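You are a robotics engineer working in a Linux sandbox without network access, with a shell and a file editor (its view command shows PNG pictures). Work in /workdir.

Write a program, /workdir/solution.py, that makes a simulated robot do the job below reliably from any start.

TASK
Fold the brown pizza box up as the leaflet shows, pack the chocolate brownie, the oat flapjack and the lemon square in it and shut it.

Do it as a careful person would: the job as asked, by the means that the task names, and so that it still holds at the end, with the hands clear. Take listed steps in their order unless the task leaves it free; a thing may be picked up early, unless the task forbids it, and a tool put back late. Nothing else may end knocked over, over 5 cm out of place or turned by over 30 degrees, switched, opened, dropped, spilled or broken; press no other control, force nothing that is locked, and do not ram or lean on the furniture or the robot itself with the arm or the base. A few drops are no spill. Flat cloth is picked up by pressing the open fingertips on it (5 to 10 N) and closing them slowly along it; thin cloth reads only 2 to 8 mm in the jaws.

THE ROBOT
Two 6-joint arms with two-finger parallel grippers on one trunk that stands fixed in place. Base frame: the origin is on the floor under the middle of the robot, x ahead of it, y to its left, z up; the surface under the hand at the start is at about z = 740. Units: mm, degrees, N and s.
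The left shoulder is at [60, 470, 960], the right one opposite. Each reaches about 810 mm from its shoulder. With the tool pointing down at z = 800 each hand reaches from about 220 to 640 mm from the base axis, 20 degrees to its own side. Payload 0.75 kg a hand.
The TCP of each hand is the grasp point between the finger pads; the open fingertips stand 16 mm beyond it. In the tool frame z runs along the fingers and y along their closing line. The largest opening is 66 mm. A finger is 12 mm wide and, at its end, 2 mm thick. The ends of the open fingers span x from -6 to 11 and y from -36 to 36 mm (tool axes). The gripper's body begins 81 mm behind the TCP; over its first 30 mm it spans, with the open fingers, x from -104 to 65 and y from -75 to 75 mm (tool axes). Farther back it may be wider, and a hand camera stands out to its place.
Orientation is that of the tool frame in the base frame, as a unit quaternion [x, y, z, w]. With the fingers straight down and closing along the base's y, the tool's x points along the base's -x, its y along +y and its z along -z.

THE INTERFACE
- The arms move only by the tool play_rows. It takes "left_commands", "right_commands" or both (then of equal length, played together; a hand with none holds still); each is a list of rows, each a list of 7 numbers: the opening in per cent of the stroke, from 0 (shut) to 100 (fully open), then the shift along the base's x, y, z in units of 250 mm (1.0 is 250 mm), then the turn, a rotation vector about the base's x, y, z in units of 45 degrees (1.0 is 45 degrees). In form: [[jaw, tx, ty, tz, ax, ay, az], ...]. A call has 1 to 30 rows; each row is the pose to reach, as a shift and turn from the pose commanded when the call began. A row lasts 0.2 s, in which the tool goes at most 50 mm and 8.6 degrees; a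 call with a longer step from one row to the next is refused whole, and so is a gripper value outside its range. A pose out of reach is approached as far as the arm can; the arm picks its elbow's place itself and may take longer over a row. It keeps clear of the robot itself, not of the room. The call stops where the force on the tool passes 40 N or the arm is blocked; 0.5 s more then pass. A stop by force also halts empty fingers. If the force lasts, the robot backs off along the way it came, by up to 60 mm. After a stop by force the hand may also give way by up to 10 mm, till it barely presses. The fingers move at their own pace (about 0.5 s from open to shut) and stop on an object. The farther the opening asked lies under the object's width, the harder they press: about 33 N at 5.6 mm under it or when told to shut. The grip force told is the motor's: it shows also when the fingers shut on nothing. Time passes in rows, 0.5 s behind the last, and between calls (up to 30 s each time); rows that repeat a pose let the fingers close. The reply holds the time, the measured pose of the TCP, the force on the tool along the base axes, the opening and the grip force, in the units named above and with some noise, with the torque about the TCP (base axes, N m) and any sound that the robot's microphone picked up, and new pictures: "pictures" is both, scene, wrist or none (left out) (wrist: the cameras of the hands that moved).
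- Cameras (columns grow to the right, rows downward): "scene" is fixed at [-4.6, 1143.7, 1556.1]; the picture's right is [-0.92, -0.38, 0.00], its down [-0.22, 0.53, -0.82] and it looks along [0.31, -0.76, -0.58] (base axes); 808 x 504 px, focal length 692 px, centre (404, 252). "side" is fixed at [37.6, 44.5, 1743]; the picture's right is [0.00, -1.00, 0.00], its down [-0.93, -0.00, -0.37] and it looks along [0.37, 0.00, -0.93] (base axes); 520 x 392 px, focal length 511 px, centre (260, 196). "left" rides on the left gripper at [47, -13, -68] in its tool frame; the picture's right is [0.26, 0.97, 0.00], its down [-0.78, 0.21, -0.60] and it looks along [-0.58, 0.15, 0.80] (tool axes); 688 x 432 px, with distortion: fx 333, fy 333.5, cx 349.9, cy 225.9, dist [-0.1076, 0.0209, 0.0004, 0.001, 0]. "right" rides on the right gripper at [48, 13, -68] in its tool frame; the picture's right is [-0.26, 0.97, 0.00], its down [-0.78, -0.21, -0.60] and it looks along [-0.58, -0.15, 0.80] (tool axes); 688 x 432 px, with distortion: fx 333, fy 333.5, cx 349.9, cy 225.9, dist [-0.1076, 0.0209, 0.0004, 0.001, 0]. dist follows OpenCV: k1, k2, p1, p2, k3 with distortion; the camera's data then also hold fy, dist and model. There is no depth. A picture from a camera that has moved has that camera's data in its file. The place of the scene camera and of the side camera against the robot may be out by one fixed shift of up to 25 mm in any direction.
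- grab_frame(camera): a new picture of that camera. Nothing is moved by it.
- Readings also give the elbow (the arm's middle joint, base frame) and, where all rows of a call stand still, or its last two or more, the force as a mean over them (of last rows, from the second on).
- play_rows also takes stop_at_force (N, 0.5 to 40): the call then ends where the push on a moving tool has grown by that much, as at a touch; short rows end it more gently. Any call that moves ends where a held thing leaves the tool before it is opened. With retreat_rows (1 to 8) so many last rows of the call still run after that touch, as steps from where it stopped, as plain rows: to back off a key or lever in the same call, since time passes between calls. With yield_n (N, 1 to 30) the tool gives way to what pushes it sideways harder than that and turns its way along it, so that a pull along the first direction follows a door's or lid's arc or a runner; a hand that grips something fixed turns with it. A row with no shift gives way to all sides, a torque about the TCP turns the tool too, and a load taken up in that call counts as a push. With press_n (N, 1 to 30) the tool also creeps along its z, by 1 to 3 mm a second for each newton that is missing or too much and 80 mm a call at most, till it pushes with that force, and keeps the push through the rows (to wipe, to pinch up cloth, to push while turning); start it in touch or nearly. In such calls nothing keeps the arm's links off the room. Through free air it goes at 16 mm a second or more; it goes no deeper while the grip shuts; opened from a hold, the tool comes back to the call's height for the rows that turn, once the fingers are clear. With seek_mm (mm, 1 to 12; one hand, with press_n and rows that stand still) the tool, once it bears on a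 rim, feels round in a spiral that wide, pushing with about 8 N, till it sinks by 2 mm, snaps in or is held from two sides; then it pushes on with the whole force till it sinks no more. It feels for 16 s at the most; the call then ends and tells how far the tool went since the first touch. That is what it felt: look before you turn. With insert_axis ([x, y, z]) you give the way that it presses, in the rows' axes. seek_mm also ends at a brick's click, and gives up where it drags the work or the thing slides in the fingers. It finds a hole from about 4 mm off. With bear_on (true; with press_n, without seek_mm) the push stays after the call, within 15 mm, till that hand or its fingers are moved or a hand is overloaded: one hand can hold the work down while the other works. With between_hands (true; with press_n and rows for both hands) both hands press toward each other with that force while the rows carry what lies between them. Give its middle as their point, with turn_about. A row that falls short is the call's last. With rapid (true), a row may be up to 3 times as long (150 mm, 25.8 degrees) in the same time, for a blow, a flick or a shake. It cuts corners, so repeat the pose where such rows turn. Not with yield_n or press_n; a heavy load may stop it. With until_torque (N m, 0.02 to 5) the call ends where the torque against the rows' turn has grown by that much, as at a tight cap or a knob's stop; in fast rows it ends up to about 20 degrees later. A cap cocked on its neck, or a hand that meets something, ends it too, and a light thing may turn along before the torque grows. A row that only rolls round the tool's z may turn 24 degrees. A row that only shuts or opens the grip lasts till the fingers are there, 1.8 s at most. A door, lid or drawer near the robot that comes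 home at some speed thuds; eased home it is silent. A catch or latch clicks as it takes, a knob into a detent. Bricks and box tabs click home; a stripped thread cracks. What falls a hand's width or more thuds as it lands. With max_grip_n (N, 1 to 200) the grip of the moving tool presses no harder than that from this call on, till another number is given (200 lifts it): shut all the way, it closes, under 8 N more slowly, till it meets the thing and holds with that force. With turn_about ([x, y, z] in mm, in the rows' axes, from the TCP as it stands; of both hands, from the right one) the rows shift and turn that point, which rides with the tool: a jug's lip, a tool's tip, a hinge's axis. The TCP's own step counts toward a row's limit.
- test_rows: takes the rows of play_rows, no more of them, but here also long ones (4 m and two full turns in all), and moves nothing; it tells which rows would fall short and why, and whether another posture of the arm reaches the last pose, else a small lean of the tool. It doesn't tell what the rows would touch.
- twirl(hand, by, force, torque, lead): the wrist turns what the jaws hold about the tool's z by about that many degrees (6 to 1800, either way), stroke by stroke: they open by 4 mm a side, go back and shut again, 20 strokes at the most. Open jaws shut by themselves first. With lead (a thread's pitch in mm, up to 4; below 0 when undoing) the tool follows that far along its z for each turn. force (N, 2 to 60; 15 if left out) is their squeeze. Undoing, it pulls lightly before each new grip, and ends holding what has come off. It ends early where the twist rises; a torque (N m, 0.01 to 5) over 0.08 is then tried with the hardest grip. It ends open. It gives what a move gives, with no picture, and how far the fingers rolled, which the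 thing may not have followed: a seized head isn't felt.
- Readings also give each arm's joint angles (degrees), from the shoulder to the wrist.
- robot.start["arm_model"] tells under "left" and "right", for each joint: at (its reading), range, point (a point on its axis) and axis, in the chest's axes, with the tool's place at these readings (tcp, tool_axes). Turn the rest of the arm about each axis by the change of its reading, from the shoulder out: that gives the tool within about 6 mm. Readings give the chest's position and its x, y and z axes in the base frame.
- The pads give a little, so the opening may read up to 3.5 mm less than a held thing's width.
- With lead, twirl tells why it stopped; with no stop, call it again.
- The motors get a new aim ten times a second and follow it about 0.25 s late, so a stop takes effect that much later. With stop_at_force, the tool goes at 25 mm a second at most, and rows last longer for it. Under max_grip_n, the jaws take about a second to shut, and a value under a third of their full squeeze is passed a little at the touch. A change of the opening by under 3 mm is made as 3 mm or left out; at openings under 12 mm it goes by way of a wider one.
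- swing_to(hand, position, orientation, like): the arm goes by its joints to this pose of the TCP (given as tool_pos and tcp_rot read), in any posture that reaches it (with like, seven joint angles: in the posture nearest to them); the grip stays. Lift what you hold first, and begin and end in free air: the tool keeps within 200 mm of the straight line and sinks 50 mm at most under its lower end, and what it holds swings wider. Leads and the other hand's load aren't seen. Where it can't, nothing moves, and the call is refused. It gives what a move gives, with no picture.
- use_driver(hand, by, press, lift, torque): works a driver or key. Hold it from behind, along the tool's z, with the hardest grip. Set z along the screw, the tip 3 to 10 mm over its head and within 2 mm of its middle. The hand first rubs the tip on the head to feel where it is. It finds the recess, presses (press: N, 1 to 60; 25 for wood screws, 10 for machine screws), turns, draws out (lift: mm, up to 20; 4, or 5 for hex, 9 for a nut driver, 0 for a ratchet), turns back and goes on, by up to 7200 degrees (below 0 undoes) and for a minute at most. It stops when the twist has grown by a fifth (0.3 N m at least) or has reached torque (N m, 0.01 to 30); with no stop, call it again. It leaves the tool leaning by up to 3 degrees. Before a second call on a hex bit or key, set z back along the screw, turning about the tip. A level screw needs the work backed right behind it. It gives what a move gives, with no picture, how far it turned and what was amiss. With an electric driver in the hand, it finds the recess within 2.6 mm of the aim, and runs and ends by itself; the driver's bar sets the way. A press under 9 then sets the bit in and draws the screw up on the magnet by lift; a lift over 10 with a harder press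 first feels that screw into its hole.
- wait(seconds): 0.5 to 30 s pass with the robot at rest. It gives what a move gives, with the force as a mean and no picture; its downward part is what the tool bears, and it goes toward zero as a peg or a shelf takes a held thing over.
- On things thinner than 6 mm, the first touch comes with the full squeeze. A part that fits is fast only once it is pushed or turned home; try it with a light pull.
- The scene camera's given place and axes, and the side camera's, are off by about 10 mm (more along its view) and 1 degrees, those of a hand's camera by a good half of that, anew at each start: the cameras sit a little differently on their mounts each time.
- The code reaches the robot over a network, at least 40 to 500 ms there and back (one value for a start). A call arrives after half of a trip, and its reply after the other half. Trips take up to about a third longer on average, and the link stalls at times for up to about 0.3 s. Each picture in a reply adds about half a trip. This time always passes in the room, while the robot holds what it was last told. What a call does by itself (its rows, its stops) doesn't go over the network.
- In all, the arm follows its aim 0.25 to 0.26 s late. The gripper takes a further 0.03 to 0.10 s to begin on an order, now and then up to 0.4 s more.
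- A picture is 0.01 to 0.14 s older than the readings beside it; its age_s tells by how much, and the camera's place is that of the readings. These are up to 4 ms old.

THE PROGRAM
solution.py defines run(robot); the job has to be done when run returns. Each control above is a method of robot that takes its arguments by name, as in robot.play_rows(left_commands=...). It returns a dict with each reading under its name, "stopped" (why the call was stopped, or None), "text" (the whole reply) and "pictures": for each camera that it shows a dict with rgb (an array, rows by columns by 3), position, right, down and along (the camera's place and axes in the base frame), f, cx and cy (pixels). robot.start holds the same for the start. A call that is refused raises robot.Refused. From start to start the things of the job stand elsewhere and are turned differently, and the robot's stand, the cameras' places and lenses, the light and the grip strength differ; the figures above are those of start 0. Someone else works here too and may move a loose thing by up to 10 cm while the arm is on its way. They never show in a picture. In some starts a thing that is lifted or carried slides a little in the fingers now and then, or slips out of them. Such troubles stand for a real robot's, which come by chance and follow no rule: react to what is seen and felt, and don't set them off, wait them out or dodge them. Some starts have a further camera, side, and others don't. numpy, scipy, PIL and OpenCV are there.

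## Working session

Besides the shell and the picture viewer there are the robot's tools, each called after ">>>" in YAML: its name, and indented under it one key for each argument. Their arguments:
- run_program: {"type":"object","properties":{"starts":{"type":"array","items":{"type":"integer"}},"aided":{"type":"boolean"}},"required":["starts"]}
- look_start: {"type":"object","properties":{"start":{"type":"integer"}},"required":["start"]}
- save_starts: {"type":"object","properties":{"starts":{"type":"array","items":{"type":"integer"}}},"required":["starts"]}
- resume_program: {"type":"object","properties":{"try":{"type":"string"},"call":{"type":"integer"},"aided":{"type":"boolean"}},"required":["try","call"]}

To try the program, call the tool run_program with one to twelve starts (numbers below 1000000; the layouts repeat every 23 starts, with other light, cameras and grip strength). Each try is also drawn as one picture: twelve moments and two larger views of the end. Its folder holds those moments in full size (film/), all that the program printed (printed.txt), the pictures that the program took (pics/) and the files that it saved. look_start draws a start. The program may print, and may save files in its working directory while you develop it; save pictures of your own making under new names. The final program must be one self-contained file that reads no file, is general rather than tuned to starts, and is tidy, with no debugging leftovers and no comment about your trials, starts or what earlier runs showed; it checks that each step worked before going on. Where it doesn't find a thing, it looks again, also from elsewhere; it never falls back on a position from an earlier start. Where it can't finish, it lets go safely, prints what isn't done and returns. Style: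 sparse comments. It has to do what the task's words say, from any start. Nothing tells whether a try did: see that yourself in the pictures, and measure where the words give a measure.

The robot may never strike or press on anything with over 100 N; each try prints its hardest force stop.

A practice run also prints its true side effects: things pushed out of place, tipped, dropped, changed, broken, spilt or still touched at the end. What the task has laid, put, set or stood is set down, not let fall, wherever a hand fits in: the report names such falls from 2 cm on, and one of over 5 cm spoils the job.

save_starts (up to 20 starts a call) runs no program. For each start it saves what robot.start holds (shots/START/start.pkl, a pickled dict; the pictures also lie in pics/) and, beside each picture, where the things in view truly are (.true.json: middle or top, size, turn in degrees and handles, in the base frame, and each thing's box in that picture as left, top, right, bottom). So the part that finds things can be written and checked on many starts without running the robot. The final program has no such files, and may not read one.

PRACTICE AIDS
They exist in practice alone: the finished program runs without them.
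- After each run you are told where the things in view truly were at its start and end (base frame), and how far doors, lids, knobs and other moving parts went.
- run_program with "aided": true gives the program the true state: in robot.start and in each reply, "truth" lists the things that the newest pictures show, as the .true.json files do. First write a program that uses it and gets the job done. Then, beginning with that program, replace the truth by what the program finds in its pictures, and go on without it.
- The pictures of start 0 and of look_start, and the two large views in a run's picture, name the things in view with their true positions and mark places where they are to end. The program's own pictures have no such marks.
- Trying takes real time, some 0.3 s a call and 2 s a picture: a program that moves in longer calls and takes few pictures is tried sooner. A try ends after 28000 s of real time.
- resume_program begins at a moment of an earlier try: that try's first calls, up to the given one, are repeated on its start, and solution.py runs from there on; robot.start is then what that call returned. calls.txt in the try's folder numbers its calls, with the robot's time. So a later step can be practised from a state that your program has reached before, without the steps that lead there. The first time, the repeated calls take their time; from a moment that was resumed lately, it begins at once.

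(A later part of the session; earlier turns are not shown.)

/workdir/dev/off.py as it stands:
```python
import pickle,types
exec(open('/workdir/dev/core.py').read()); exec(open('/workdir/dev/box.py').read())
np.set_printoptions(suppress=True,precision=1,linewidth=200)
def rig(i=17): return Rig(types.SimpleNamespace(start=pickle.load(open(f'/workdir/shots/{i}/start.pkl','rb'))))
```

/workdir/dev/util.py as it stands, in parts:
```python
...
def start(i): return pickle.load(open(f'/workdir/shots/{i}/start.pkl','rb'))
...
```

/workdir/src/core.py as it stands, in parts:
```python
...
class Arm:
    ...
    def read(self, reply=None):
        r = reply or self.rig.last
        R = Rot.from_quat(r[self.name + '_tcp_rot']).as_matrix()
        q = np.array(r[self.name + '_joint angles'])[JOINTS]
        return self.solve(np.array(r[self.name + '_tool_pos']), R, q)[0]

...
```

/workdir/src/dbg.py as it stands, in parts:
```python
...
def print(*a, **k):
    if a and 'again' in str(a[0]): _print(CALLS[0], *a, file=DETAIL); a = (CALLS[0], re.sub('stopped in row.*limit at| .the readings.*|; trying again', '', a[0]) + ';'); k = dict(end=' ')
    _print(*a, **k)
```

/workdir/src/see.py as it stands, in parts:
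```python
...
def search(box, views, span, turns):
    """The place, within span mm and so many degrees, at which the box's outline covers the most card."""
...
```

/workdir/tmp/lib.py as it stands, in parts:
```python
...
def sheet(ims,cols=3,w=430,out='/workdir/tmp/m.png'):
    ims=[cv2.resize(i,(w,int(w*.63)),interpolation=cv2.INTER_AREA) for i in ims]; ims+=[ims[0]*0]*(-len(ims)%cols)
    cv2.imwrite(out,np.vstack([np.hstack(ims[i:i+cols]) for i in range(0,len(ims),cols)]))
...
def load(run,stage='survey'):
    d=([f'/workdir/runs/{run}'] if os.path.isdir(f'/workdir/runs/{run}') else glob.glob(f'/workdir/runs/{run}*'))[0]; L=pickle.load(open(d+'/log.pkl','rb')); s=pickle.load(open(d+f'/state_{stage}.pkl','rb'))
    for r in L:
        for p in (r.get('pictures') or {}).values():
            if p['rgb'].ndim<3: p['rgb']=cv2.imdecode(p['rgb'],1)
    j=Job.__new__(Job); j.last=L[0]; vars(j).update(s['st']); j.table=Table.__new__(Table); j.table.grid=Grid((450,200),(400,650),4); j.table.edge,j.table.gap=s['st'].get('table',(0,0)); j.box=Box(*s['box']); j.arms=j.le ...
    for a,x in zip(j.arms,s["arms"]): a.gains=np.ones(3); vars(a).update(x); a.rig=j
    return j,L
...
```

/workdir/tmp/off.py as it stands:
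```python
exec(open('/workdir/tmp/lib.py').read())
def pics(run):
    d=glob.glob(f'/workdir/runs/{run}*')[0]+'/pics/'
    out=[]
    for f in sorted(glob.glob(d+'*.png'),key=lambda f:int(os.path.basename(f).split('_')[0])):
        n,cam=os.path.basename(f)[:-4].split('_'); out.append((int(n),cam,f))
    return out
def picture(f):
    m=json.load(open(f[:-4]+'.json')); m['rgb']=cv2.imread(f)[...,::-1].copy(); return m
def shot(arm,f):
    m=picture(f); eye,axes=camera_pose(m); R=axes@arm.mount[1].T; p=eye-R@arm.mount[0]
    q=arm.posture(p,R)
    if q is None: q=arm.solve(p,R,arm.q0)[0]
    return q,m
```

View /workdir/tmp/m.png

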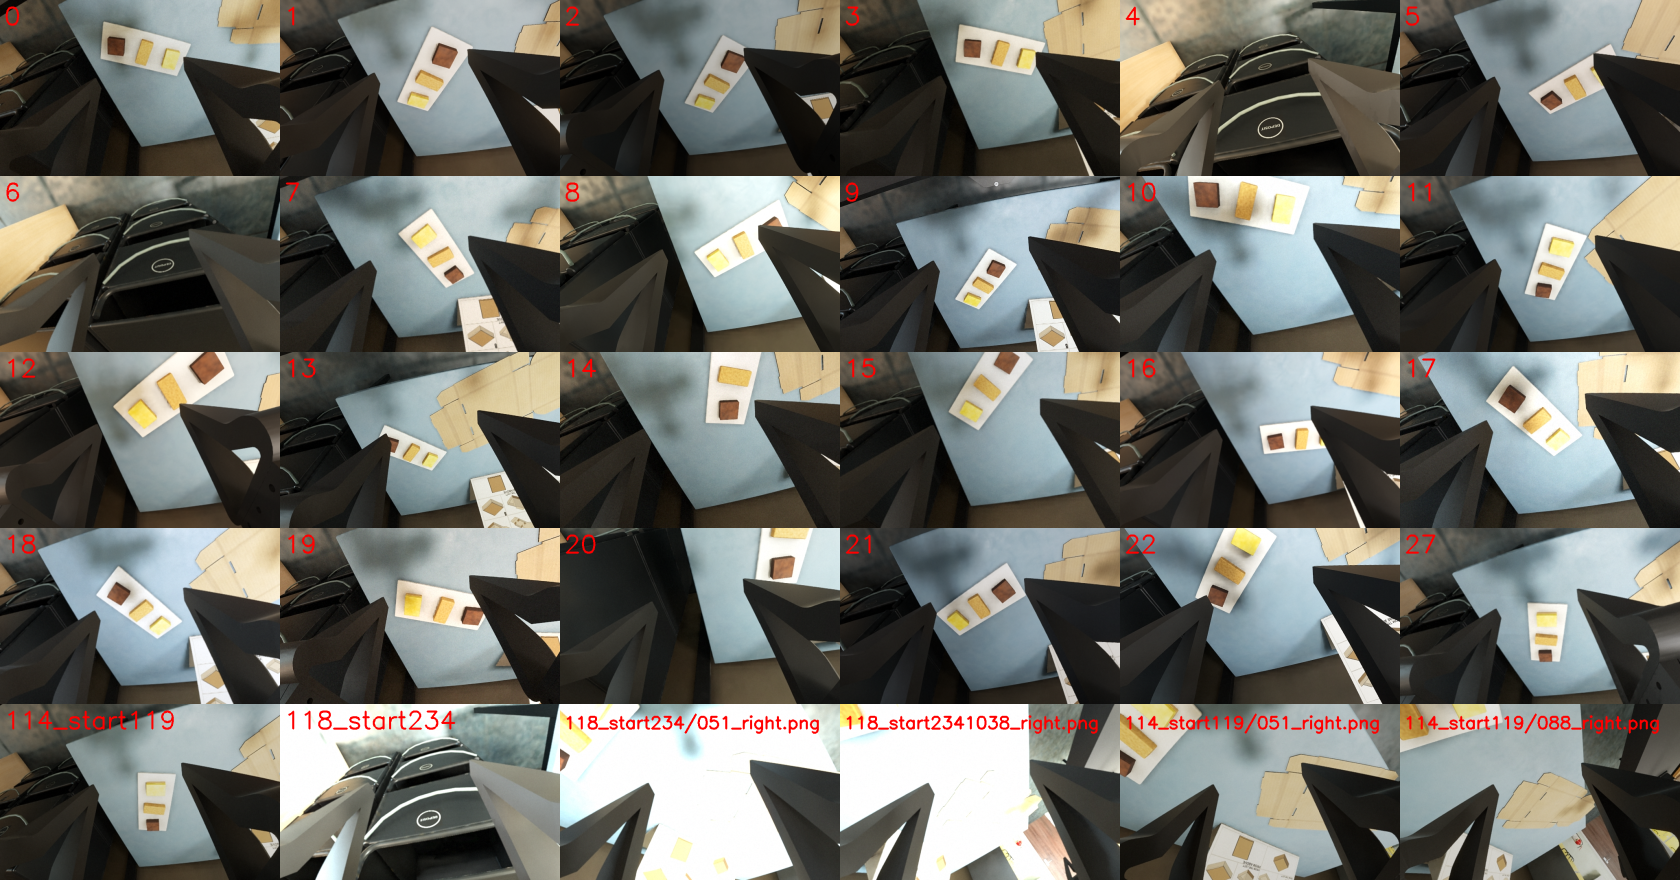

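```bash
cd /workdir && cat > tmp/expo2.py <<'E'
exec(open('/workdir/tmp/off.py').read())
import re
for d in sorted(glob.glob('shots/*'),key=lambda d:int(d[6:])):
    s=pickle.load(open(d+'/start.pkl','rb'))
    if s['right_tool_pos'][1]<-380 or s['left_tool_pos'][1]>450: print(d,s['right_tool_pos'],s['left_tool_pos'],s['pictures']['right']['rgb'].mean().round())
seen={}
for d in sorted(glob.glob('runs/*_start*')):
    s=int(re.search(r'start(\d+)',d)[1])
    f=d+'/pics/000_right.json'
    if os.path.exists(f):
        m=json.load(open(f)); 
        if m['position'][1]<-400: 
            F=[f for n,c,f in pics(d[5:]) if c=='right'][:16]; I=[cv2.imread(f) for f in F]
            print(d,m['position'],len(I),[(int(i.mean()),round((i.min(2)>250).mean(),2)) for i in I[:5]])
        seen[s]=m['position'][1]<-400
print(len(seen),[s for s in seen if seen[s]])
E
python3 tmp/expo2.py; ls runs | grep -E '_start(4|6)$'
```

```text
shots/4 [322.9, -717.9, 973.3] [328.4, 129.7, 1007.8] 86.0
shots/6 [346.0, -693.8, 1061.6] [318.1, 154.8, 1060.2] 76.0
shots/34 [455.2, -716.5, 1007.7] [319.1, 151.9, 1018.5] 58.0
shots/234 [323.7, -718.8, 1018.7] [382.6, 166.2, 979.8] 137.0
runs/102_start34 [402.0, -711.0, 1071.9] 12 [(57, np.float64(0.0)), (132, np.float64(0.0)), (105, np.float64(0.0)), (142, np.float64(0.0)), (131, np.float64(0.0))]
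runs/105_start34 [402.0, -711.0, 1071.9] 16 [(57, np.float64(0.0)), (132, np.float64(0.0)), (114, np.float64(0.0)), (140, np.float64(0.0)), (134, np.float64(0.0))]
runs/107_start34 [402.0, -711.0, 1071.9] 16 [(57, np.float64(0.0)), (143, np.float64(0.0)), (105, np.float64(0.0)), (141, np.float64(0.0)), (142, np.float64(0.01))]
runs/108_start57 [289.6, -693.5, 1107.2] 16 [(65, np.float64(0.0)), (138, np.float64(0.0)), (99, np.float64(0.0)), (118, np.float64(0.0)), (122, np.float64(0.0))]
runs/109_start57 [289.6, -693.5, 1107.2] 16 [(65, np.float64(0.0)), (137, np.float64(0.0)), (99, np.float64(0.0)), (119, np.float64(0.0)), (122, np.float64(0.0))]
runs/113_start117 [295.4, -682.8, 1042.9] 16 [(69, np.float64(0.0)), (142, np.float64(0.0)), (104, np.float64(0.0)), (128, np.float64(0.0)), (116, np.float64(0.0))]
runs/118_start234 [277.7, -706.4, 1086.9] 16 [(137, np.float64(0.17)), (195, np.float64(0.55)), (173, np.float64(0.39)), (194, np.float64(0.47)), (192, np.float64(0.51))]
71 [34, 57, 117, 234]
070_start4
094_start4
094_start6
```

```bash
cd /workdir && ls runs/070_start4 runs/094_start4 runs/094_start6; cat > tmp/expo3.py <<'E'
exec(open('/workdir/tmp/off.py').read())
for r in ('070_start4','094_start4','094_start6'):
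    f=f'runs/{r}/log.pkl'
    if not os.path.exists(f): continue
    L=pickle.load(open(f,'rb')); out=[]
    for x in L:
        p=(x.get('pictures') or {}).get('right')
        if p is not None:
            i=p['rgb'] if p['rgb'].ndim==3 else cv2.imdecode(p['rgb'],1)
            out.append((int(i.mean()),float(round((i.min(2)>250).mean(),2))))
    print(r,out[:8])
# finger brightness as a measure of gain
for d in sorted(glob.glob('runs/11[1-48]_start*')):
    P=pics(d[5:]); row=[]
    for cam in('left','right'):
        F=[f for n,c,f in P if c==cam][:16]; g=[];mm=[]
        for f in F[1:]:
            i=cv2.imread(f).astype(float)[...,1]; mm.append(np.percentile(i,85))
        row.append(f'{cam} p85 {np.mean(mm):.0f}+-{np.std(mm):.0f}')
    print(d[5:],*row)
E
python3 tmp/expo3.py
```

```text
runs/070_start4:
calls.txt
detail.txt
film.png
printed.txt
solution.py
state_survey.pkl

runs/094_start4:
calls.txt
detail.txt
film.png
printed.txt
solution.py
state_back_wall.pkl
state_double_wall.pkl
state_ears.pkl
state_front_wall.pkl
state_lid_edges.pkl
state_pack.pkl
state_shut.pkl
state_sides.pkl
state_survey.pkl
state_wall_top.pkl

runs/094_start6:
detail.txt
printed.txt
solution.py
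111_start100 left p85 226+-14 right p85 197+-10
111_start101 left p85 187+-8 right p85 147+-9
111_start102 left p85 183+-10 right p85 192+-9
111_start103 left p85 222+-8 right p85 213+-10
111_start104 left p85 211+-9 right p85 209+-4
111_start105 left p85 188+-9 right p85 202+-8
112_start106 left p85 187+-8 right p85 202+-8
112_start107 left p85 204+-7 right p85 214+-9
112_start108 left p85 196+-8 right p85 212+-7
112_start109 left p85 190+-13 right p85 239+-13
112_start110 left p85 190+-9 right p85 164+-7
112_start111 left p85 178+-9 right p85 188+-9
113_start112 left p85 195+-8 right p85 195+-10
113_start113 left p85 179+-10 right p85 191+-9
113_start114 left p85 176+-8 right p85 209+-10
113_start115 left p85 192+-12 right p85 198+-9
113_start116 left p85 213+-9 right p85 190+-8
113_start117 left p85 207+-7 right p85 201+-10
114_start118 left p85 183+-10 right p85 184+-9
114_start119 left p85 212+-11 right p85 188+-7
114_start120 left p85 203+-10 right p85 201+-7
114_start121 left p85 184+-10 right p85 221+-11
114_start122 left p85 190+-12 right p85 174+-6
118_start230 left p85 203+-10 right p85 214+-8
118_start231 left p85 205+-14 right p85 203+-15
118_start232 left p85 208+-11 right p85 236+-12
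118_start233 left p85 198+-10 right p85 194+-12
118_start234 left p85 208+-12 right p85 255+-0
118_start235 left p85 195+-9 right p85 208+-8
```

```bash
cd /workdir && python3 -c "
exec(open('tmp/off.py').read())
ims=[]
for r in ('107_start34','109_start57','113_start117','118_start234'):
    F=[f for n,c,f in pics(r) if c=='right']
    for f in F[0],F[1],F[2],F[6],F[9]:
        im=cv2.imread(f); print(r,f[-14:],im[330:400,560:640].mean((0,1)).round(),im[330:400,120:160].mean((0,1)).round(), json.load(open(f[:-4]+'.json')).keys() if f==F[0] else ''); ims.append(im)
sheet(ims,cols=5,w=320)
"
```

```text
107_start34 /000_right.png [ 74.  91. 102.] [ 96. 105. 108.] dict_keys(['position', 'right', 'down', 'along', 'f', 'cx', 'cy', 'fy', 'dist', 'model', 'age_s'])
107_start34 /055_right.png [27. 32. 36.] [17. 23. 27.] 
107_start34 /058_right.png [10. 14. 16.] [17. 24. 28.] 
107_start34 /069_right.png [27. 34. 38.] [21. 26. 29.] 
107_start34 /077_right.png [21. 26. 30.] [31. 37. 42.] 
109_start57 /000_right.png [31. 44. 63.] [42. 51. 66.] dict_keys(['position', 'right', 'down', 'along', 'f', 'cx', 'cy', 'fy', 'dist', 'model', 'age_s'])
109_start57 /056_right.png [28. 37. 51.] [25. 40. 60.] 
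109_start57 /059_right.png [13. 18. 26.] [22. 35. 54.] 
109_start57 /069_right.png [35. 47. 64.] [11. 16. 24.] 
109_start57 /077_right.png [37. 48. 65.] [18. 27. 41.] 
113_start117 /000_right.png [34. 38. 39.] [111. 110.  99.] dict_keys(['position', 'right', 'down', 'along', 'f', 'cx', 'cy', 'fy', 'dist', 'model', 'age_s'])
113_start117 /053_right.png [49. 53. 53.] [23. 29. 31.] 
113_start117 /057_right.png [21. 24. 25.] [17. 21. 23.] 
113_start117 /067_right.png [73. 83. 88.] [24. 25. 25.] 
113_start117 /075_right.png [58. 67. 71.] [48. 48. 43.] 
118_start234 /000_right.png [121. 133. 135.] [217. 216. 199.] dict_keys(['position', 'right', 'down', 'along', 'f', 'cx', 'cy', 'fy', 'dist', 'model', 'age_s'])
118_start234 /051_right.png [61. 65. 65.] [58. 61. 57.] 
118_start234 /054_right.png [37. 40. 40.] [48. 53. 53.] 
118_start234 /064_right.png [68. 74. 76.] [65. 68. 66.] 
118_start234 /072_right.png [53. 58. 59.] [149. 140. 116.] 
```

View /workdir/tmp/m.png

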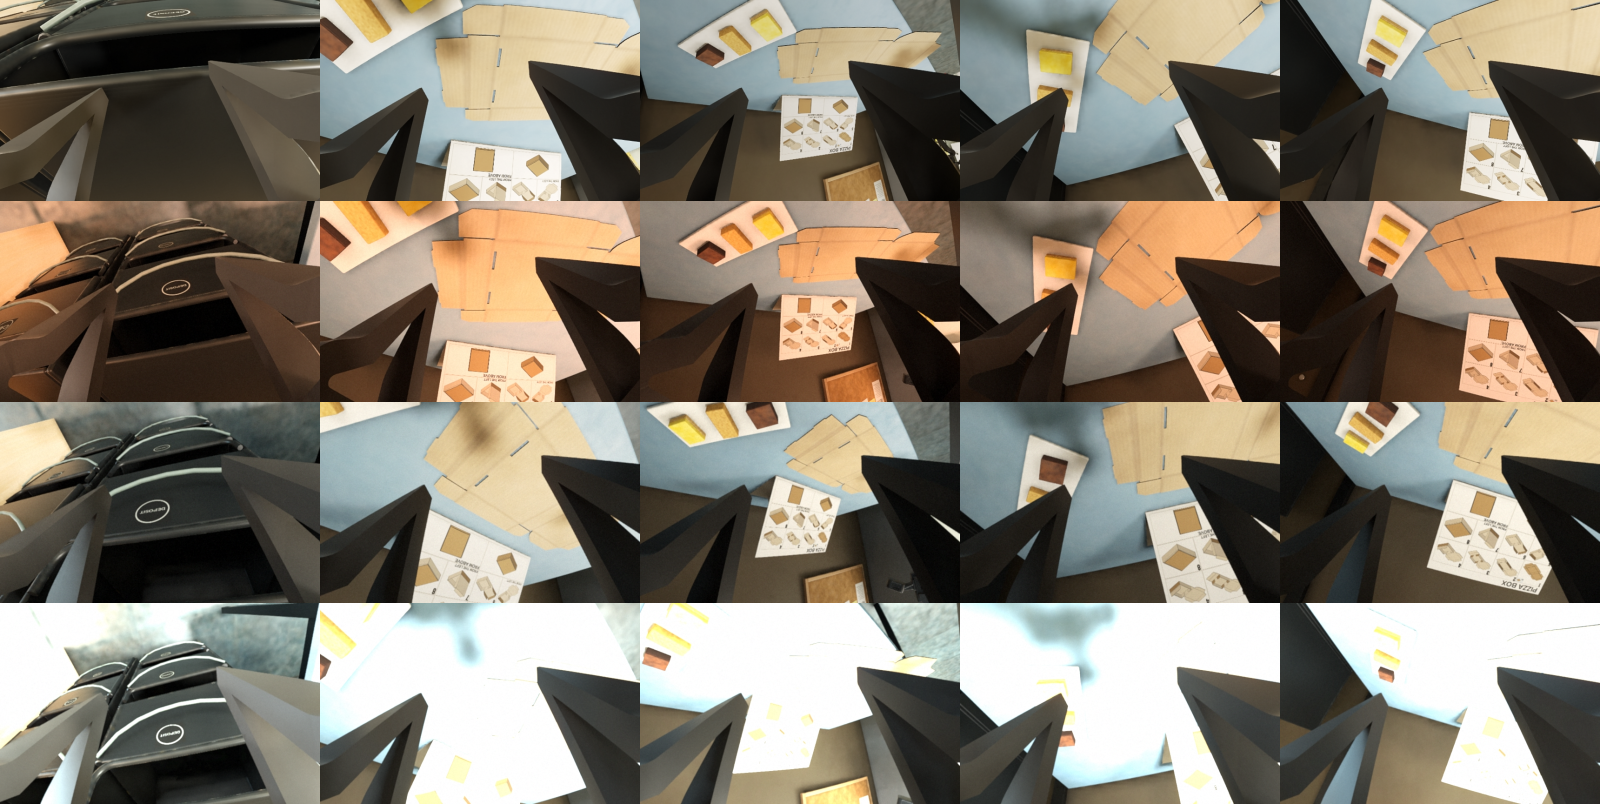

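>>> save_starts:
  starts: [1000,1001,1002,1003,1004,1005,1006,1007,1008,1009,1010,1011,1012,1013,1014,1015,1016,1017,1018,1019]

```text
shots/1000: start.pkl, pics/000_scene.true.json, pics/000_right.true.json, pics/000_left.true.json, pics/000_side.true.json
shots/1001: start.pkl, pics/000_scene.true.json, pics/000_right.true.json, pics/000_left.true.json, pics/000_side.true.json
shots/1002: start.pkl, pics/000_scene.true.json, pics/000_right.true.json, pics/000_left.true.json, pics/000_side.true.json
shots/1003: start.pkl, pics/000_scene.true.json, pics/000_right.true.json, pics/000_left.true.json, pics/000_side.true.json
shots/1004: start.pkl, pics/000_scene.true.json, pics/000_right.true.json, pics/000_left.true.json, pics/000_side.true.json
shots/1005: start.pkl, pics/000_scene.true.json, pics/000_right.true.json, pics/000_left.true.json, pics/000_side.true.json
shots/1006: start.pkl, pics/000_scene.true.json, pics/000_right.true.json, pics/000_left.true.json, pics/000_side.true.json
shots/1007: start.pkl, pics/000_scene.true.json, pics/000_right.true.json, pics/000_left.true.json, pics/000_side.true.json
shots/1008: start.pkl, pics/000_scene.true.json, pics/000_right.true.json, pics/000_left.true.json, pics/000_side.true.json
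shots/1009: start.pkl, pics/000_scene.true.json, pics/000_right.true.json, pics/000_left.true.json, pics/000_side.true.json
shots/1010: start.pkl, pics/000_scene.true.json, pics/000_right.true.json, pics/000_left.true.json, pics/000_side.true.json
shots/1011: start.pkl, pics/000_scene.true.json, pics/000_right.true.json, pics/000_left.true.json, pics/000_side.true.json
shots/1012: start.pkl, pics/000_scene.true.json, pics/000_right.true.json, pics/000_left.true.json, pics/000_side.true.json
shots/1013: start.pkl, pics/000_scene.true.json, pics/000_right.true.json, pics/000_left.true.json, pics/000_side.true.json
shots/1014: start.pkl, pics/000_scene.true.json, pics/000_right.true.json, pics/000_left.true.json, pics/000_side.true.json
shots/1015: start.pkl, pics/000_scene.true.json, pics/000_right.true.json, pics/000_left.true.json, pics/000_side.true.json
shots/1016: start.pkl, pics/000_scene.true.json, pics/000_right.true.json, pics/000_left.true.json, pics/000_side.true.json
shots/1017: start.pkl, pics/000_scene.true.json, pics/000_right.true.json, pics/000_left.true.json, pics/000_side.true.json
shots/1018: start.pkl, pics/000_scene.true.json, pics/000_right.true.json, pics/000_left.true.json, pics/000_side.true.json
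shots/1019: start.pkl, pics/000_scene.true.json, pics/000_right.true.json, pics/000_left.true.json, pics/000_side.true.json
```

```bash
cd /workdir; du -sh shots/1000; df -h . | tail -1; cat src/cake.py
```

```text
4.9M	shots/1000
/dev/vda        252G   13G   69G  16% /


CAKES = {'chocolate brownie': (46, 46, 20), 'oat flapjack': (70, 34, 19), 'lemon square': (56, 40, 19)}
# Weights of tint, redness and light that bring each cake out, and the likeness asked for; glare on the icing calls for a second set.
HUES = {'chocolate brownie': [(0, 1, -0.25, 0.68)], 'oat flapjack': [(1, -1, 0, 0.8)], 'lemon square': [(1, -1, 0, 0.8), (1, -2.3, 0, 0.69)]}
BOARD = 8.0
# The jaws overshoot their limit as they meet a cake, so the grip is built up in two steps.
TOUCH, HOLD = 2.5, 4.0


class Cake:
    def __init__(self, name, p, yaw):
        self.name, self.p, self.yaw, self.size = name, p, yaw, vec(*CAKES[name])

    def corners(self):
        return self.p + np.array(list(product((-0.5, 0.5), (-0.5, 0.5), (0, 1)))) * self.size @ turn(Z, self.yaw).T

    def rim(self, eye, *gaps):
        """Points so many mm outside of the outline that the cake has from the eye, level with its top."""
        P, top = self.corners(), self.p[2] + self.size[2]
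        P = eye + (P - eye) * (eye[2] - top) / (eye[2] - P[:, 2:])
        a = P[cv2.convexHull(np.float32(P[:, :2]), returnPoints=False)[:, 0]]
        rim = np.array([(p + t * (q - p), unit(np.cross(q - p, Z))) for p, q in zip(a, np.roll(a, -1, 0))
                        if np.linalg.norm(q - p) > 25 for t in np.linspace(0.1, 0.9, 12)])
        return np.array([rim[:, 0] + gap * rim[:, 1] for gap in gaps])

    def contrast(self, view, gap):
        hue, opened = view.sample(self.rim(view.p, -gap, -gap / 2, gap / 2, gap), view.hue, view.open)
        return (hue[:2] - hue[2:]).mean(0) * (opened.min(0) > 0.99)

    def refined(self, view):
        def moved(x):
            return Cake(self.name, self.p + (*x[:2], 0), self.yaw + 2 * x[2])

        x = np.zeros(3)
        for gap in (5, 2):
            x = minimize(lambda x: -np.tanh(3 * moved(x).contrast(view, gap)).mean(), x, method='Nelder-Mead',
                         options={'initial_simplex': np.r_[[x], x + gap / 2 * np.eye(3)], 'xatol': 0.1}).x
        return moved(x)

    def likeness(self, view):
        """The share of the outline along which the picture shows this cake's colour ending."""
        contrast = self.contrast(view, 3)
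        redness, tint = map(np.median, view.sample(self.rim(view.p, -9), view.redness, view.tint))
        return np.mean(contrast > max(0.05, 0.3 * np.median(contrast))) * (tint > BROWN) * ((redness > 0.44 * tint) == ('brownie' in self.name))

    def settled(self, view, box):
        """The cake put on what it is seen to lie on: the box's floor, the board or the table."""
        tint, clear = view.sample(Grid(self.p, 200, 8).points, view.tint, view.clear)
        around, seen = view.sample(self.rim(view.p, 6, 9), view.tint, view.open)
        board = np.percentile(around[seen > 0.99], 70) > np.percentile(tint[clear > 0.99], 15) + 0.1
        z = TABLE + (CARD if abs(box.local(self.p)[:2]).max() < 85 else BOARD * board)
        ray = self.p + self.size[2] / 2 * Z - view.p
        return Cake(self.name, self.p + ray * (z - self.p[2]) / ray[2], self.yaw).refined(view)

    def inside(self, box, spare=0):
        """Whether the cake lies on the box's floor, clear of where the lid's wings and flap come down."""
        x, y, _ = box.local(self.corners()).T
        return abs(x).max() < 71 - spare and -73 + spare < y.min() and y.max() < 85 - spare


def candidates(view, name, centre, half, box):
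    top = TABLE + BOARD + CAKES[name][2]
    grid, patch = Grid(centre, half + 60, 3, top), Grid(centre, 60, 3, top)
    hue, seen = view.sample(grid.points, view.hue, view.open)
    seen *= (box.cast(view.p, grid.points.reshape(-1, 3)).min(0) > 1).reshape(seen.shape)
    scores = []
    for yaw in range(0, 180, 15):
        body = patch.cover([Cake(name, vec(*centre[:2], TABLE + BOARD), yaw).corners()], view.p)
        (n, a, aa), (m, b, bb) = ([cv2.filter2D(seen * hue ** k, -1, np.float32(part / part.sum()), borderType=cv2.BORDER_CONSTANT) for k in range(3)]
                                  for part in (body, cv2.dilate(body, np.ones((7, 7))) - body))
        a, aa, b, bb = a / (n + 1e-3), aa / (n + 1e-3), b / (m + 1e-3), bb / (m + 1e-3)
        scores.append((a - b) / np.sqrt(abs(aa - a * a) + abs(bb - b * b) + 0.004) * (n > 0.9) * (m > 0.6))
    scores = np.array(scores)
    for _ in range(3):
        k, j, i = np.unravel_index(scores.argmax(), scores.shape)
        if scores[k, j, i] > 0.8:
            yield Cake(name, vec(*grid.points[j, i, :2], TABLE + BOARD), 15.0 * k).refined(view).settled(view, box)
        scores[:, max(j - 12, 0):j + 12, max(i - 12, 0):i + 12] = 0


def spot(view, name, centre, half, box):
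    """The cake, if the view shows it within half mm of the centre; else None."""
    for a, b, c, enough in HUES[name]:
        view.hue = a * view.tint + b * view.redness + c * view.light
        best = max(candidates(view, name, centre, half, box), key=lambda cake: cake.likeness(view), default=None)
        if best and best.likeness(view) > enough:
            return best


def remains(view, cake):
    """Whether the view still shows the cake at its place."""
    for a, b, c, _ in HUES[cake.name]:
        view.hue = a * view.tint + b * view.redness + c * view.light
        found = cake.refined(view)
        if np.linalg.norm(found.p - cake.p) < 8 and found.likeness(view) > 0.65:
            return True
    return False


PAD = vec(3.5, 0, 8)
HOVER = vec(14, 0, -105)
Grasp = namedtuple('Grasp', 'cost arm width heading lean aside')


def grasp_pose(grasp, p, swing=0.0):
    """The tool at a cake whose underside is at p."""
    R = turn(Z, grasp.heading + swing) @ frame(-Z, Y) @ turn(Y, grasp.lean) @ turn(X, grasp.aside)
    rise = 4 + 6 * abs(sin(grasp.lean)) + 8 * cos(grasp.lean) + grasp.width / 2 * abs(sin(grasp.aside))
    return p + rise * Z - R @ PAD, R


def holds(grasp):
    return abs(grasp.arm.width() - grasp.width + 3) < 7


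def fits(box, cakes, p, R, jaw):
    """Whether the gripper stands clear of the box and the cakes."""
    body = [(x, y, -81) for x in range(-104, 66, 13) for y in range(-75, 76, 15)] + [(x, y, -55) for x in (30, 48, 65) for y in (-35, 0, 35)]
    fingers = [(x * (8.5 + 0.2 * h) + 2.5, y * (jaw / 2 + 2 + 0.33 * h), 16 - h) for x in (-1, 0, 1) for y in (-1, 1) for h in range(0, 90, 8)]
    points = p + np.array(body + fingers) @ R.T
    x, y, z = box.local(points).T
    walls = (abs(x) < 90) & (abs(y + 1.5) < 94) & ((abs(x) > 79.5) | (abs(y - 2) > 79.5))
    lid = (abs(x) < 90) & (y > 89) & (z < ((y - 89) * sin(box.angle['back']) + 44) / cos(min(box.angle['back'], 80)))
    touching = [(abs((points - cake.p) @ turn(Z, cake.yaw)) < cake.size * (0.5, 0.5, 1) + 2).all(1).any() for cake in cakes]
    return not (lid.any() or (walls & (z < 55)).any() or any(touching))


def grasps(arms, box, cake, others):
    """The ways in which a hand can take the cake, the most upright first."""
    found = []
    for arm, quarter, lean, aside in product(arms, range(4), range(-35, 36, 5), (0, -10, 10)):
        width = cake.size[1 - quarter % 2]
        grasp = Grasp(abs(lean) + 3 * abs(aside) + 40 * (width > 50), arm, width, cake.yaw + 90 * quarter, lean, aside)
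        p, R = grasp_pose(grasp, cake.p)
        if (width < 60 and arm.spans(p, R) and fits(box, others, p, R, min(66, width + 20))
                and arm.ease([(p + R @ HOVER, R), (p, R), (p + 61 * Z, R)]) > 3):
            found.append(grasp)
    return sorted(found, key=lambda grasp: grasp.cost)


def carriage(box, grasp, start, goal, swing):
    """Poses that take a cake from above its place to above the goal, low except over the box's wall; a cake may slide down in the jaws."""
    way = [(start + t * (goal - start), t * swing) for t in np.linspace(0, 1, 13)]
    return [grasp_pose(grasp, vec(*p[:2], TABLE + np.interp(abs(box.local(p)[:2]).max(), (140, 175), (69, 45))), a) for p, a in way]


def delivery(box, others, cake, options, goal):
    """The best grasp, and the turn on the way, with which the cake can be set down at the goal."""
    for grasp in options:
        a, b = (p - grasp.arm.points[1] for p in (cake.p, goal))
        natural = np.degrees(np.arctan2(b[1], b[0]) - np.arctan2(a[1], a[0]))
        for swing in natural + np.array(sorted(range(-135, 136, 15), key=abs)):
            p, R = grasp_pose(grasp, goal, swing)
            if (p[0] > 290 and grasp.arm.spans(p + 66 * Z, R, 4) and Cake(cake.name, goal, cake.yaw + swing).inside(box, 4)
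                    and fits(box, others, p, R, grasp.width + 12) and grasp.arm.ease(carriage(box, grasp, cake.p, goal, swing)[::3] + [(p, R)]) > 3):
                return grasp, swing


def packing(arms, box, cakes, names, pull=ORIGIN):
    """Finds places in the box for the named cakes, each with room for any turn; returns the first one's, with its grasp and turn."""
    lying = [cake for cake in cakes.values() if cake.name not in names]
    radius = {name: np.hypot(*CAKES[name][:2]) / 2 for name in names}
    options = {name: grasps(arms, box, cakes[name], [cake for cake in cakes.values() if cake.name != name]) for name in names}

    @cache
    def gap(p):
        return min([99] + [np.linalg.norm(np.maximum(abs((box(*p, 0) - c.p) @ turn(Z, c.yaw)) - c.size / 2, 0)[:2]) for c in lying])

    @cache
    def plan(name, p):
        return delivery(box, lying, cakes[name], options[name], box(*p, CARD))

    ranked = []
    for places in product(*[list(product(np.linspace(r - 72, 72 - r, 5), np.linspace(r - 68, 77 - r, 5))) for r in radius.values()]):
        chosen = list(zip(names, places))
        room = min([8] + [gap(p) - radius[name] for name, p in chosen]
                   + [np.hypot(p[0] - q[0], p[1] - q[1]) - radius[a] - radius[b] for (a, p), (b, q) in combinations(chosen, 2)])
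        if room > 0 and all(plan(*choice) for choice in chosen):
            ranked.append((sum(plan(*choice)[0].cost for choice in chosen) - 3 * room - pull @ box(*places[0], 0), places[0]))
    if ranked:
        p = min(ranked)[1]
        return box(*p, CARD), *plan(names[0], p)
```

>>> save_starts:
  starts: [1020,1021,1022,1023,1024,1025,1026,1027,1028,1029,1030,1031,1032,1033,1034,1035,1036,1037,1038,1039]

```text
shots/1020: start.pkl, pics/000_scene.true.json, pics/000_right.true.json, pics/000_left.true.json, pics/000_side.true.json
shots/1021: start.pkl, pics/000_scene.true.json, pics/000_right.true.json, pics/000_left.true.json, pics/000_side.true.json
shots/1022: start.pkl, pics/000_scene.true.json, pics/000_right.true.json, pics/000_left.true.json, pics/000_side.true.json
shots/1023: start.pkl, pics/000_scene.true.json, pics/000_right.true.json, pics/000_left.true.json, pics/000_side.true.json
shots/1024: start.pkl, pics/000_scene.true.json, pics/000_right.true.json, pics/000_left.true.json, pics/000_side.true.json
shots/1025: start.pkl, pics/000_scene.true.json, pics/000_right.true.json, pics/000_left.true.json, pics/000_side.true.json
shots/1026: start.pkl, pics/000_scene.true.json, pics/000_right.true.json, pics/000_left.true.json, pics/000_side.true.json
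shots/1027: start.pkl, pics/000_scene.true.json, pics/000_right.true.json, pics/000_left.true.json, pics/000_side.true.json
shots/1028: start.pkl, pics/000_scene.true.json, pics/000_right.true.json, pics/000_left.true.json, pics/000_side.true.json
shots/1029: start.pkl, pics/000_scene.true.json, pics/000_right.true.json, pics/000_left.true.json, pics/000_side.true.json
shots/1030: start.pkl, pics/000_scene.true.json, pics/000_right.true.json, pics/000_left.true.json, pics/000_side.true.json
shots/1031: start.pkl, pics/000_scene.true.json, pics/000_right.true.json, pics/000_left.true.json, pics/000_side.true.json
shots/1032: start.pkl, pics/000_scene.true.json, pics/000_right.true.json, pics/000_left.true.json, pics/000_side.true.json
shots/1033: start.pkl, pics/000_scene.true.json, pics/000_right.true.json, pics/000_left.true.json, pics/000_side.true.json
shots/1034: start.pkl, pics/000_scene.true.json, pics/000_right.true.json, pics/000_left.true.json, pics/000_side.true.json
shots/1035: start.pkl, pics/000_scene.true.json, pics/000_right.true.json, pics/000_left.true.json, pics/000_side.true.json
shots/1036: start.pkl, pics/000_scene.true.json, pics/000_right.true.json, pics/000_left.true.json, pics/000_side.true.json
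shots/1037: start.pkl, pics/000_scene.true.json, pics/000_right.true.json, pics/000_left.true.json, pics/000_side.true.json
shots/1038: start.pkl, pics/000_scene.true.json, pics/000_right.true.json, pics/000_left.true.json, pics/000_side.true.json
shots/1039: start.pkl, pics/000_scene.true.json, pics/000_right.true.json, pics/000_left.true.json, pics/000_side.true.json
```

>>> save_starts:
  starts: [1040,1041,1042,1043,1044,1045,1046,1047,1048,1049,1050,1051,1052,1053,1054,1055,1056,1057,1058,1059]

```text
shots/1040: start.pkl, pics/000_scene.true.json, pics/000_right.true.json, pics/000_left.true.json, pics/000_side.true.json
shots/1041: start.pkl, pics/000_scene.true.json, pics/000_right.true.json, pics/000_left.true.json, pics/000_side.true.json
shots/1042: start.pkl, pics/000_scene.true.json, pics/000_right.true.json, pics/000_left.true.json, pics/000_side.true.json
shots/1043: start.pkl, pics/000_scene.true.json, pics/000_right.true.json, pics/000_left.true.json, pics/000_side.true.json
shots/1044: start.pkl, pics/000_scene.true.json, pics/000_right.true.json, pics/000_left.true.json, pics/000_side.true.json
shots/1045: start.pkl, pics/000_scene.true.json, pics/000_right.true.json, pics/000_left.true.json, pics/000_side.true.json
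shots/1046: start.pkl, pics/000_scene.true.json, pics/000_right.true.json, pics/000_left.true.json, pics/000_side.true.json
shots/1047: start.pkl, pics/000_scene.true.json, pics/000_right.true.json, pics/000_left.true.json, pics/000_side.true.json
shots/1048: start.pkl, pics/000_scene.true.json, pics/000_right.true.json, pics/000_left.true.json, pics/000_side.true.json
shots/1049: start.pkl, pics/000_scene.true.json, pics/000_right.true.json, pics/000_left.true.json, pics/000_side.true.json
shots/1050: start.pkl, pics/000_scene.true.json, pics/000_right.true.json, pics/000_left.true.json, pics/000_side.true.json
shots/1051: start.pkl, pics/000_scene.true.json, pics/000_right.true.json, pics/000_left.true.json, pics/000_side.true.json
shots/1052: start.pkl, pics/000_scene.true.json, pics/000_right.true.json, pics/000_left.true.json, pics/000_side.true.json
shots/1053: start.pkl, pics/000_scene.true.json, pics/000_right.true.json, pics/000_left.true.json, pics/000_side.true.json
shots/1054: start.pkl, pics/000_scene.true.json, pics/000_right.true.json, pics/000_left.true.json, pics/000_side.true.json
shots/1055: start.pkl, pics/000_scene.true.json, pics/000_right.true.json, pics/000_left.true.json, pics/000_side.true.json
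shots/1056: start.pkl, pics/000_scene.true.json, pics/000_right.true.json, pics/000_left.true.json, pics/000_side.true.json
shots/1057: start.pkl, pics/000_scene.true.json, pics/000_right.true.json, pics/000_left.true.json, pics/000_side.true.json
shots/1058: start.pkl, pics/000_scene.true.json, pics/000_right.true.json, pics/000_left.true.json, pics/000_side.true.json
shots/1059: start.pkl, pics/000_scene.true.json, pics/000_right.true.json, pics/000_left.true.json, pics/000_side.true.json
```

>>> save_starts:
  starts: [1060,1061,1062,1063,1064,1065,1066,1067,1068,1069,1070,1071,1072,1073,1074,1075,1076,1077,1078,1079]

```text
shots/1060: start.pkl, pics/000_scene.true.json, pics/000_right.true.json, pics/000_left.true.json, pics/000_side.true.json
shots/1061: start.pkl, pics/000_scene.true.json, pics/000_right.true.json, pics/000_left.true.json, pics/000_side.true.json
shots/1062: start.pkl, pics/000_scene.true.json, pics/000_right.true.json, pics/000_left.true.json, pics/000_side.true.json
shots/1063: start.pkl, pics/000_scene.true.json, pics/000_right.true.json, pics/000_left.true.json, pics/000_side.true.json
shots/1064: start.pkl, pics/000_scene.true.json, pics/000_right.true.json, pics/000_left.true.json, pics/000_side.true.json
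shots/1065: start.pkl, pics/000_scene.true.json, pics/000_right.true.json, pics/000_left.true.json, pics/000_side.true.json
shots/1066: start.pkl, pics/000_scene.true.json, pics/000_right.true.json, pics/000_left.true.json, pics/000_side.true.json
shots/1067: start.pkl, pics/000_scene.true.json, pics/000_right.true.json, pics/000_left.true.json, pics/000_side.true.json
shots/1068: start.pkl, pics/000_scene.true.json, pics/000_right.true.json, pics/000_left.true.json, pics/000_side.true.json
shots/1069: start.pkl, pics/000_scene.true.json, pics/000_right.true.json, pics/000_left.true.json, pics/000_side.true.json
shots/1070: start.pkl, pics/000_scene.true.json, pics/000_right.true.json, pics/000_left.true.json, pics/000_side.true.json
shots/1071: start.pkl, pics/000_scene.true.json, pics/000_right.true.json, pics/000_left.true.json, pics/000_side.true.json
shots/1072: start.pkl, pics/000_scene.true.json, pics/000_right.true.json, pics/000_left.true.json, pics/000_side.true.json
shots/1073: start.pkl, pics/000_scene.true.json, pics/000_right.true.json, pics/000_left.true.json, pics/000_side.true.json
shots/1074: start.pkl, pics/000_scene.true.json, pics/000_right.true.json, pics/000_left.true.json, pics/000_side.true.json
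shots/1075: start.pkl, pics/000_scene.true.json, pics/000_right.true.json, pics/000_left.true.json, pics/000_side.true.json
shots/1076: start.pkl, pics/000_scene.true.json, pics/000_right.true.json, pics/000_left.true.json, pics/000_side.true.json
shots/1077: start.pkl, pics/000_scene.true.json, pics/000_right.true.json, pics/000_left.true.json, pics/000_side.true.json
shots/1078: start.pkl, pics/000_scene.true.json, pics/000_right.true.json, pics/000_left.true.json, pics/000_side.true.json
shots/1079: start.pkl, pics/000_scene.true.json, pics/000_right.true.json, pics/000_left.true.json, pics/000_side.true.json
```

>>> save_starts:
  starts: [1080,1081,1082,1083,1084,1085,1086,1087,1088,1089,1090,1091,1092,1093,1094,1095,1096,1097,1098,1099]

```text
shots/1080: start.pkl, pics/000_scene.true.json, pics/000_right.true.json, pics/000_left.true.json, pics/000_side.true.json
shots/1081: start.pkl, pics/000_scene.true.json, pics/000_right.true.json, pics/000_left.true.json, pics/000_side.true.json
shots/1082: start.pkl, pics/000_scene.true.json, pics/000_right.true.json, pics/000_left.true.json, pics/000_side.true.json
shots/1083: start.pkl, pics/000_scene.true.json, pics/000_right.true.json, pics/000_left.true.json, pics/000_side.true.json
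shots/1084: start.pkl, pics/000_scene.true.json, pics/000_right.true.json, pics/000_left.true.json, pics/000_side.true.json
shots/1085: start.pkl, pics/000_scene.true.json, pics/000_right.true.json, pics/000_left.true.json, pics/000_side.true.json
shots/1086: start.pkl, pics/000_scene.true.json, pics/000_right.true.json, pics/000_left.true.json, pics/000_side.true.json
shots/1087: start.pkl, pics/000_scene.true.json, pics/000_right.true.json, pics/000_left.true.json, pics/000_side.true.json
shots/1088: start.pkl, pics/000_scene.true.json, pics/000_right.true.json, pics/000_left.true.json, pics/000_side.true.json
shots/1089: start.pkl, pics/000_scene.true.json, pics/000_right.true.json, pics/000_left.true.json, pics/000_side.true.json
shots/1090: start.pkl, pics/000_scene.true.json, pics/000_right.true.json, pics/000_left.true.json, pics/000_side.true.json
shots/1091: start.pkl, pics/000_scene.true.json, pics/000_right.true.json, pics/000_left.true.json, pics/000_side.true.json
shots/1092: start.pkl, pics/000_scene.true.json, pics/000_right.true.json, pics/000_left.true.json, pics/000_side.true.json
shots/1093: start.pkl, pics/000_scene.true.json, pics/000_right.true.json, pics/000_left.true.json, pics/000_side.true.json
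shots/1094: start.pkl, pics/000_scene.true.json, pics/000_right.true.json, pics/000_left.true.json, pics/000_side.true.json
shots/1095: start.pkl, pics/000_scene.true.json, pics/000_right.true.json, pics/000_left.true.json, pics/000_side.true.json
shots/1096: start.pkl, pics/000_scene.true.json, pics/000_right.true.json, pics/000_left.true.json, pics/000_side.true.json
shots/1097: start.pkl, pics/000_scene.true.json, pics/000_right.true.json, pics/000_left.true.json, pics/000_side.true.json
shots/1098: start.pkl, pics/000_scene.true.json, pics/000_right.true.json, pics/000_left.true.json, pics/000_side.true.json
shots/1099: start.pkl, pics/000_scene.true.json, pics/000_right.true.json, pics/000_left.true.json, pics/000_side.true.json
```

>>> save_starts:
  starts: [1100,1101,1102,1103,1104,1105,1106,1107,1108,1109,1110,1111,1112,1113,1114,1115,1116,1117,1118,1119]

```text
shots/1100: start.pkl, pics/000_scene.true.json, pics/000_right.true.json, pics/000_left.true.json, pics/000_side.true.json
shots/1101: start.pkl, pics/000_scene.true.json, pics/000_right.true.json, pics/000_left.true.json, pics/000_side.true.json
shots/1102: start.pkl, pics/000_scene.true.json, pics/000_right.true.json, pics/000_left.true.json, pics/000_side.true.json
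shots/1103: start.pkl, pics/000_scene.true.json, pics/000_right.true.json, pics/000_left.true.json, pics/000_side.true.json
shots/1104: start.pkl, pics/000_scene.true.json, pics/000_right.true.json, pics/000_left.true.json, pics/000_side.true.json
shots/1105: start.pkl, pics/000_scene.true.json, pics/000_right.true.json, pics/000_left.true.json, pics/000_side.true.json
shots/1106: start.pkl, pics/000_scene.true.json, pics/000_right.true.json, pics/000_left.true.json, pics/000_side.true.json
shots/1107: start.pkl, pics/000_scene.true.json, pics/000_right.true.json, pics/000_left.true.json, pics/000_side.true.json
shots/1108: start.pkl, pics/000_scene.true.json, pics/000_right.true.json, pics/000_left.true.json, pics/000_side.true.json
shots/1109: start.pkl, pics/000_scene.true.json, pics/000_right.true.json, pics/000_left.true.json, pics/000_side.true.json
shots/1110: start.pkl, pics/000_scene.true.json, pics/000_right.true.json, pics/000_left.true.json, pics/000_side.true.json
shots/1111: start.pkl, pics/000_scene.true.json, pics/000_right.true.json, pics/000_left.true.json, pics/000_side.true.json
shots/1112: start.pkl, pics/000_scene.true.json, pics/000_right.true.json, pics/000_left.true.json, pics/000_side.true.json
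shots/1113: start.pkl, pics/000_scene.true.json, pics/000_right.true.json, pics/000_left.true.json, pics/000_side.true.json
shots/1114: start.pkl, pics/000_scene.true.json, pics/000_right.true.json, pics/000_left.true.json, pics/000_side.true.json
shots/1115: start.pkl, pics/000_scene.true.json, pics/000_right.true.json, pics/000_left.true.json, pics/000_side.true.json
shots/1116: start.pkl, pics/000_scene.true.json, pics/000_right.true.json, pics/000_left.true.json, pics/000_side.true.json
shots/1117: start.pkl, pics/000_scene.true.json, pics/000_right.true.json, pics/000_left.true.json, pics/000_side.true.json
shots/1118: start.pkl, pics/000_scene.true.json, pics/000_right.true.json, pics/000_left.true.json, pics/000_side.true.json
shots/1119: start.pkl, pics/000_scene.true.json, pics/000_right.true.json, pics/000_left.true.json, pics/000_side.true.json
```

>>> save_starts:
  starts: [1120,1121,1122,1123,1124,1125,1126,1127,1128,1129,1130,1131,1132,1133,1134,1135,1136,1137,1138,1139]

```text
shots/1120: start.pkl, pics/000_scene.true.json, pics/000_right.true.json, pics/000_left.true.json, pics/000_side.true.json
shots/1121: start.pkl, pics/000_scene.true.json, pics/000_right.true.json, pics/000_left.true.json, pics/000_side.true.json
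shots/1122: start.pkl, pics/000_scene.true.json, pics/000_right.true.json, pics/000_left.true.json, pics/000_side.true.json
shots/1123: start.pkl, pics/000_scene.true.json, pics/000_right.true.json, pics/000_left.true.json, pics/000_side.true.json
shots/1124: start.pkl, pics/000_scene.true.json, pics/000_right.true.json, pics/000_left.true.json, pics/000_side.true.json
shots/1125: start.pkl, pics/000_scene.true.json, pics/000_right.true.json, pics/000_left.true.json, pics/000_side.true.json
shots/1126: start.pkl, pics/000_scene.true.json, pics/000_right.true.json, pics/000_left.true.json, pics/000_side.true.json
shots/1127: start.pkl, pics/000_scene.true.json, pics/000_right.true.json, pics/000_left.true.json, pics/000_side.true.json
shots/1128: start.pkl, pics/000_scene.true.json, pics/000_right.true.json, pics/000_left.true.json, pics/000_side.true.json
shots/1129: start.pkl, pics/000_scene.true.json, pics/000_right.true.json, pics/000_left.true.json, pics/000_side.true.json
shots/1130: start.pkl, pics/000_scene.true.json, pics/000_right.true.json, pics/000_left.true.json, pics/000_side.true.json
shots/1131: start.pkl, pics/000_scene.true.json, pics/000_right.true.json, pics/000_left.true.json, pics/000_side.true.json
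shots/1132: start.pkl, pics/000_scene.true.json, pics/000_right.true.json, pics/000_left.true.json, pics/000_side.true.json
shots/1133: start.pkl, pics/000_scene.true.json, pics/000_right.true.json, pics/000_left.true.json, pics/000_side.true.json
shots/1134: start.pkl, pics/000_scene.true.json, pics/000_right.true.json, pics/000_left.true.json, pics/000_side.true.json
shots/1135: start.pkl, pics/000_scene.true.json, pics/000_right.true.json, pics/000_left.true.json, pics/000_side.true.json
shots/1136: start.pkl, pics/000_scene.true.json, pics/000_right.true.json, pics/000_left.true.json, pics/000_side.true.json
shots/1137: start.pkl, pics/000_scene.true.json, pics/000_right.true.json, pics/000_left.true.json, pics/000_side.true.json
shots/1138: start.pkl, pics/000_scene.true.json, pics/000_right.true.json, pics/000_left.true.json, pics/000_side.true.json
shots/1139: start.pkl, pics/000_scene.true.json, pics/000_right.true.json, pics/000_left.true.json, pics/000_side.true.json
```

>>> save_starts:
  starts: [1140,1141,1142,1143,1144,1145,1146,1147,1148,1149,1150,1151,1152,1153,1154,1155,1156,1157,1158,1159]

```text
shots/1140: start.pkl, pics/000_scene.true.json, pics/000_right.true.json, pics/000_left.true.json, pics/000_side.true.json
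shots/1141: start.pkl, pics/000_scene.true.json, pics/000_right.true.json, pics/000_left.true.json, pics/000_side.true.json
shots/1142: start.pkl, pics/000_scene.true.json, pics/000_right.true.json, pics/000_left.true.json, pics/000_side.true.json
shots/1143: start.pkl, pics/000_scene.true.json, pics/000_right.true.json, pics/000_left.true.json, pics/000_side.true.json
shots/1144: start.pkl, pics/000_scene.true.json, pics/000_right.true.json, pics/000_left.true.json, pics/000_side.true.json
shots/1145: start.pkl, pics/000_scene.true.json, pics/000_right.true.json, pics/000_left.true.json, pics/000_side.true.json
shots/1146: start.pkl, pics/000_scene.true.json, pics/000_right.true.json, pics/000_left.true.json, pics/000_side.true.json
shots/1147: start.pkl, pics/000_scene.true.json, pics/000_right.true.json, pics/000_left.true.json, pics/000_side.true.json
shots/1148: start.pkl, pics/000_scene.true.json, pics/000_right.true.json, pics/000_left.true.json, pics/000_side.true.json
shots/1149: start.pkl, pics/000_scene.true.json, pics/000_right.true.json, pics/000_left.true.json, pics/000_side.true.json
shots/1150: start.pkl, pics/000_scene.true.json, pics/000_right.true.json, pics/000_left.true.json, pics/000_side.true.json
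shots/1151: start.pkl, pics/000_scene.true.json, pics/000_right.true.json, pics/000_left.true.json, pics/000_side.true.json
shots/1152: start.pkl, pics/000_scene.true.json, pics/000_right.true.json, pics/000_left.true.json, pics/000_side.true.json
shots/1153: start.pkl, pics/000_scene.true.json, pics/000_right.true.json, pics/000_left.true.json, pics/000_side.true.json
shots/1154: start.pkl, pics/000_scene.true.json, pics/000_right.true.json, pics/000_left.true.json, pics/000_side.true.json
shots/1155: start.pkl, pics/000_scene.true.json, pics/000_right.true.json, pics/000_left.true.json, pics/000_side.true.json
shots/1156: start.pkl, pics/000_scene.true.json, pics/000_right.true.json, pics/000_left.true.json, pics/000_side.true.json
shots/1157: start.pkl, pics/000_scene.true.json, pics/000_right.true.json, pics/000_left.true.json, pics/000_side.true.json
shots/1158: start.pkl, pics/000_scene.true.json, pics/000_right.true.json, pics/000_left.true.json, pics/000_side.true.json
shots/1159: start.pkl, pics/000_scene.true.json, pics/000_right.true.json, pics/000_left.true.json, pics/000_side.true.json
```

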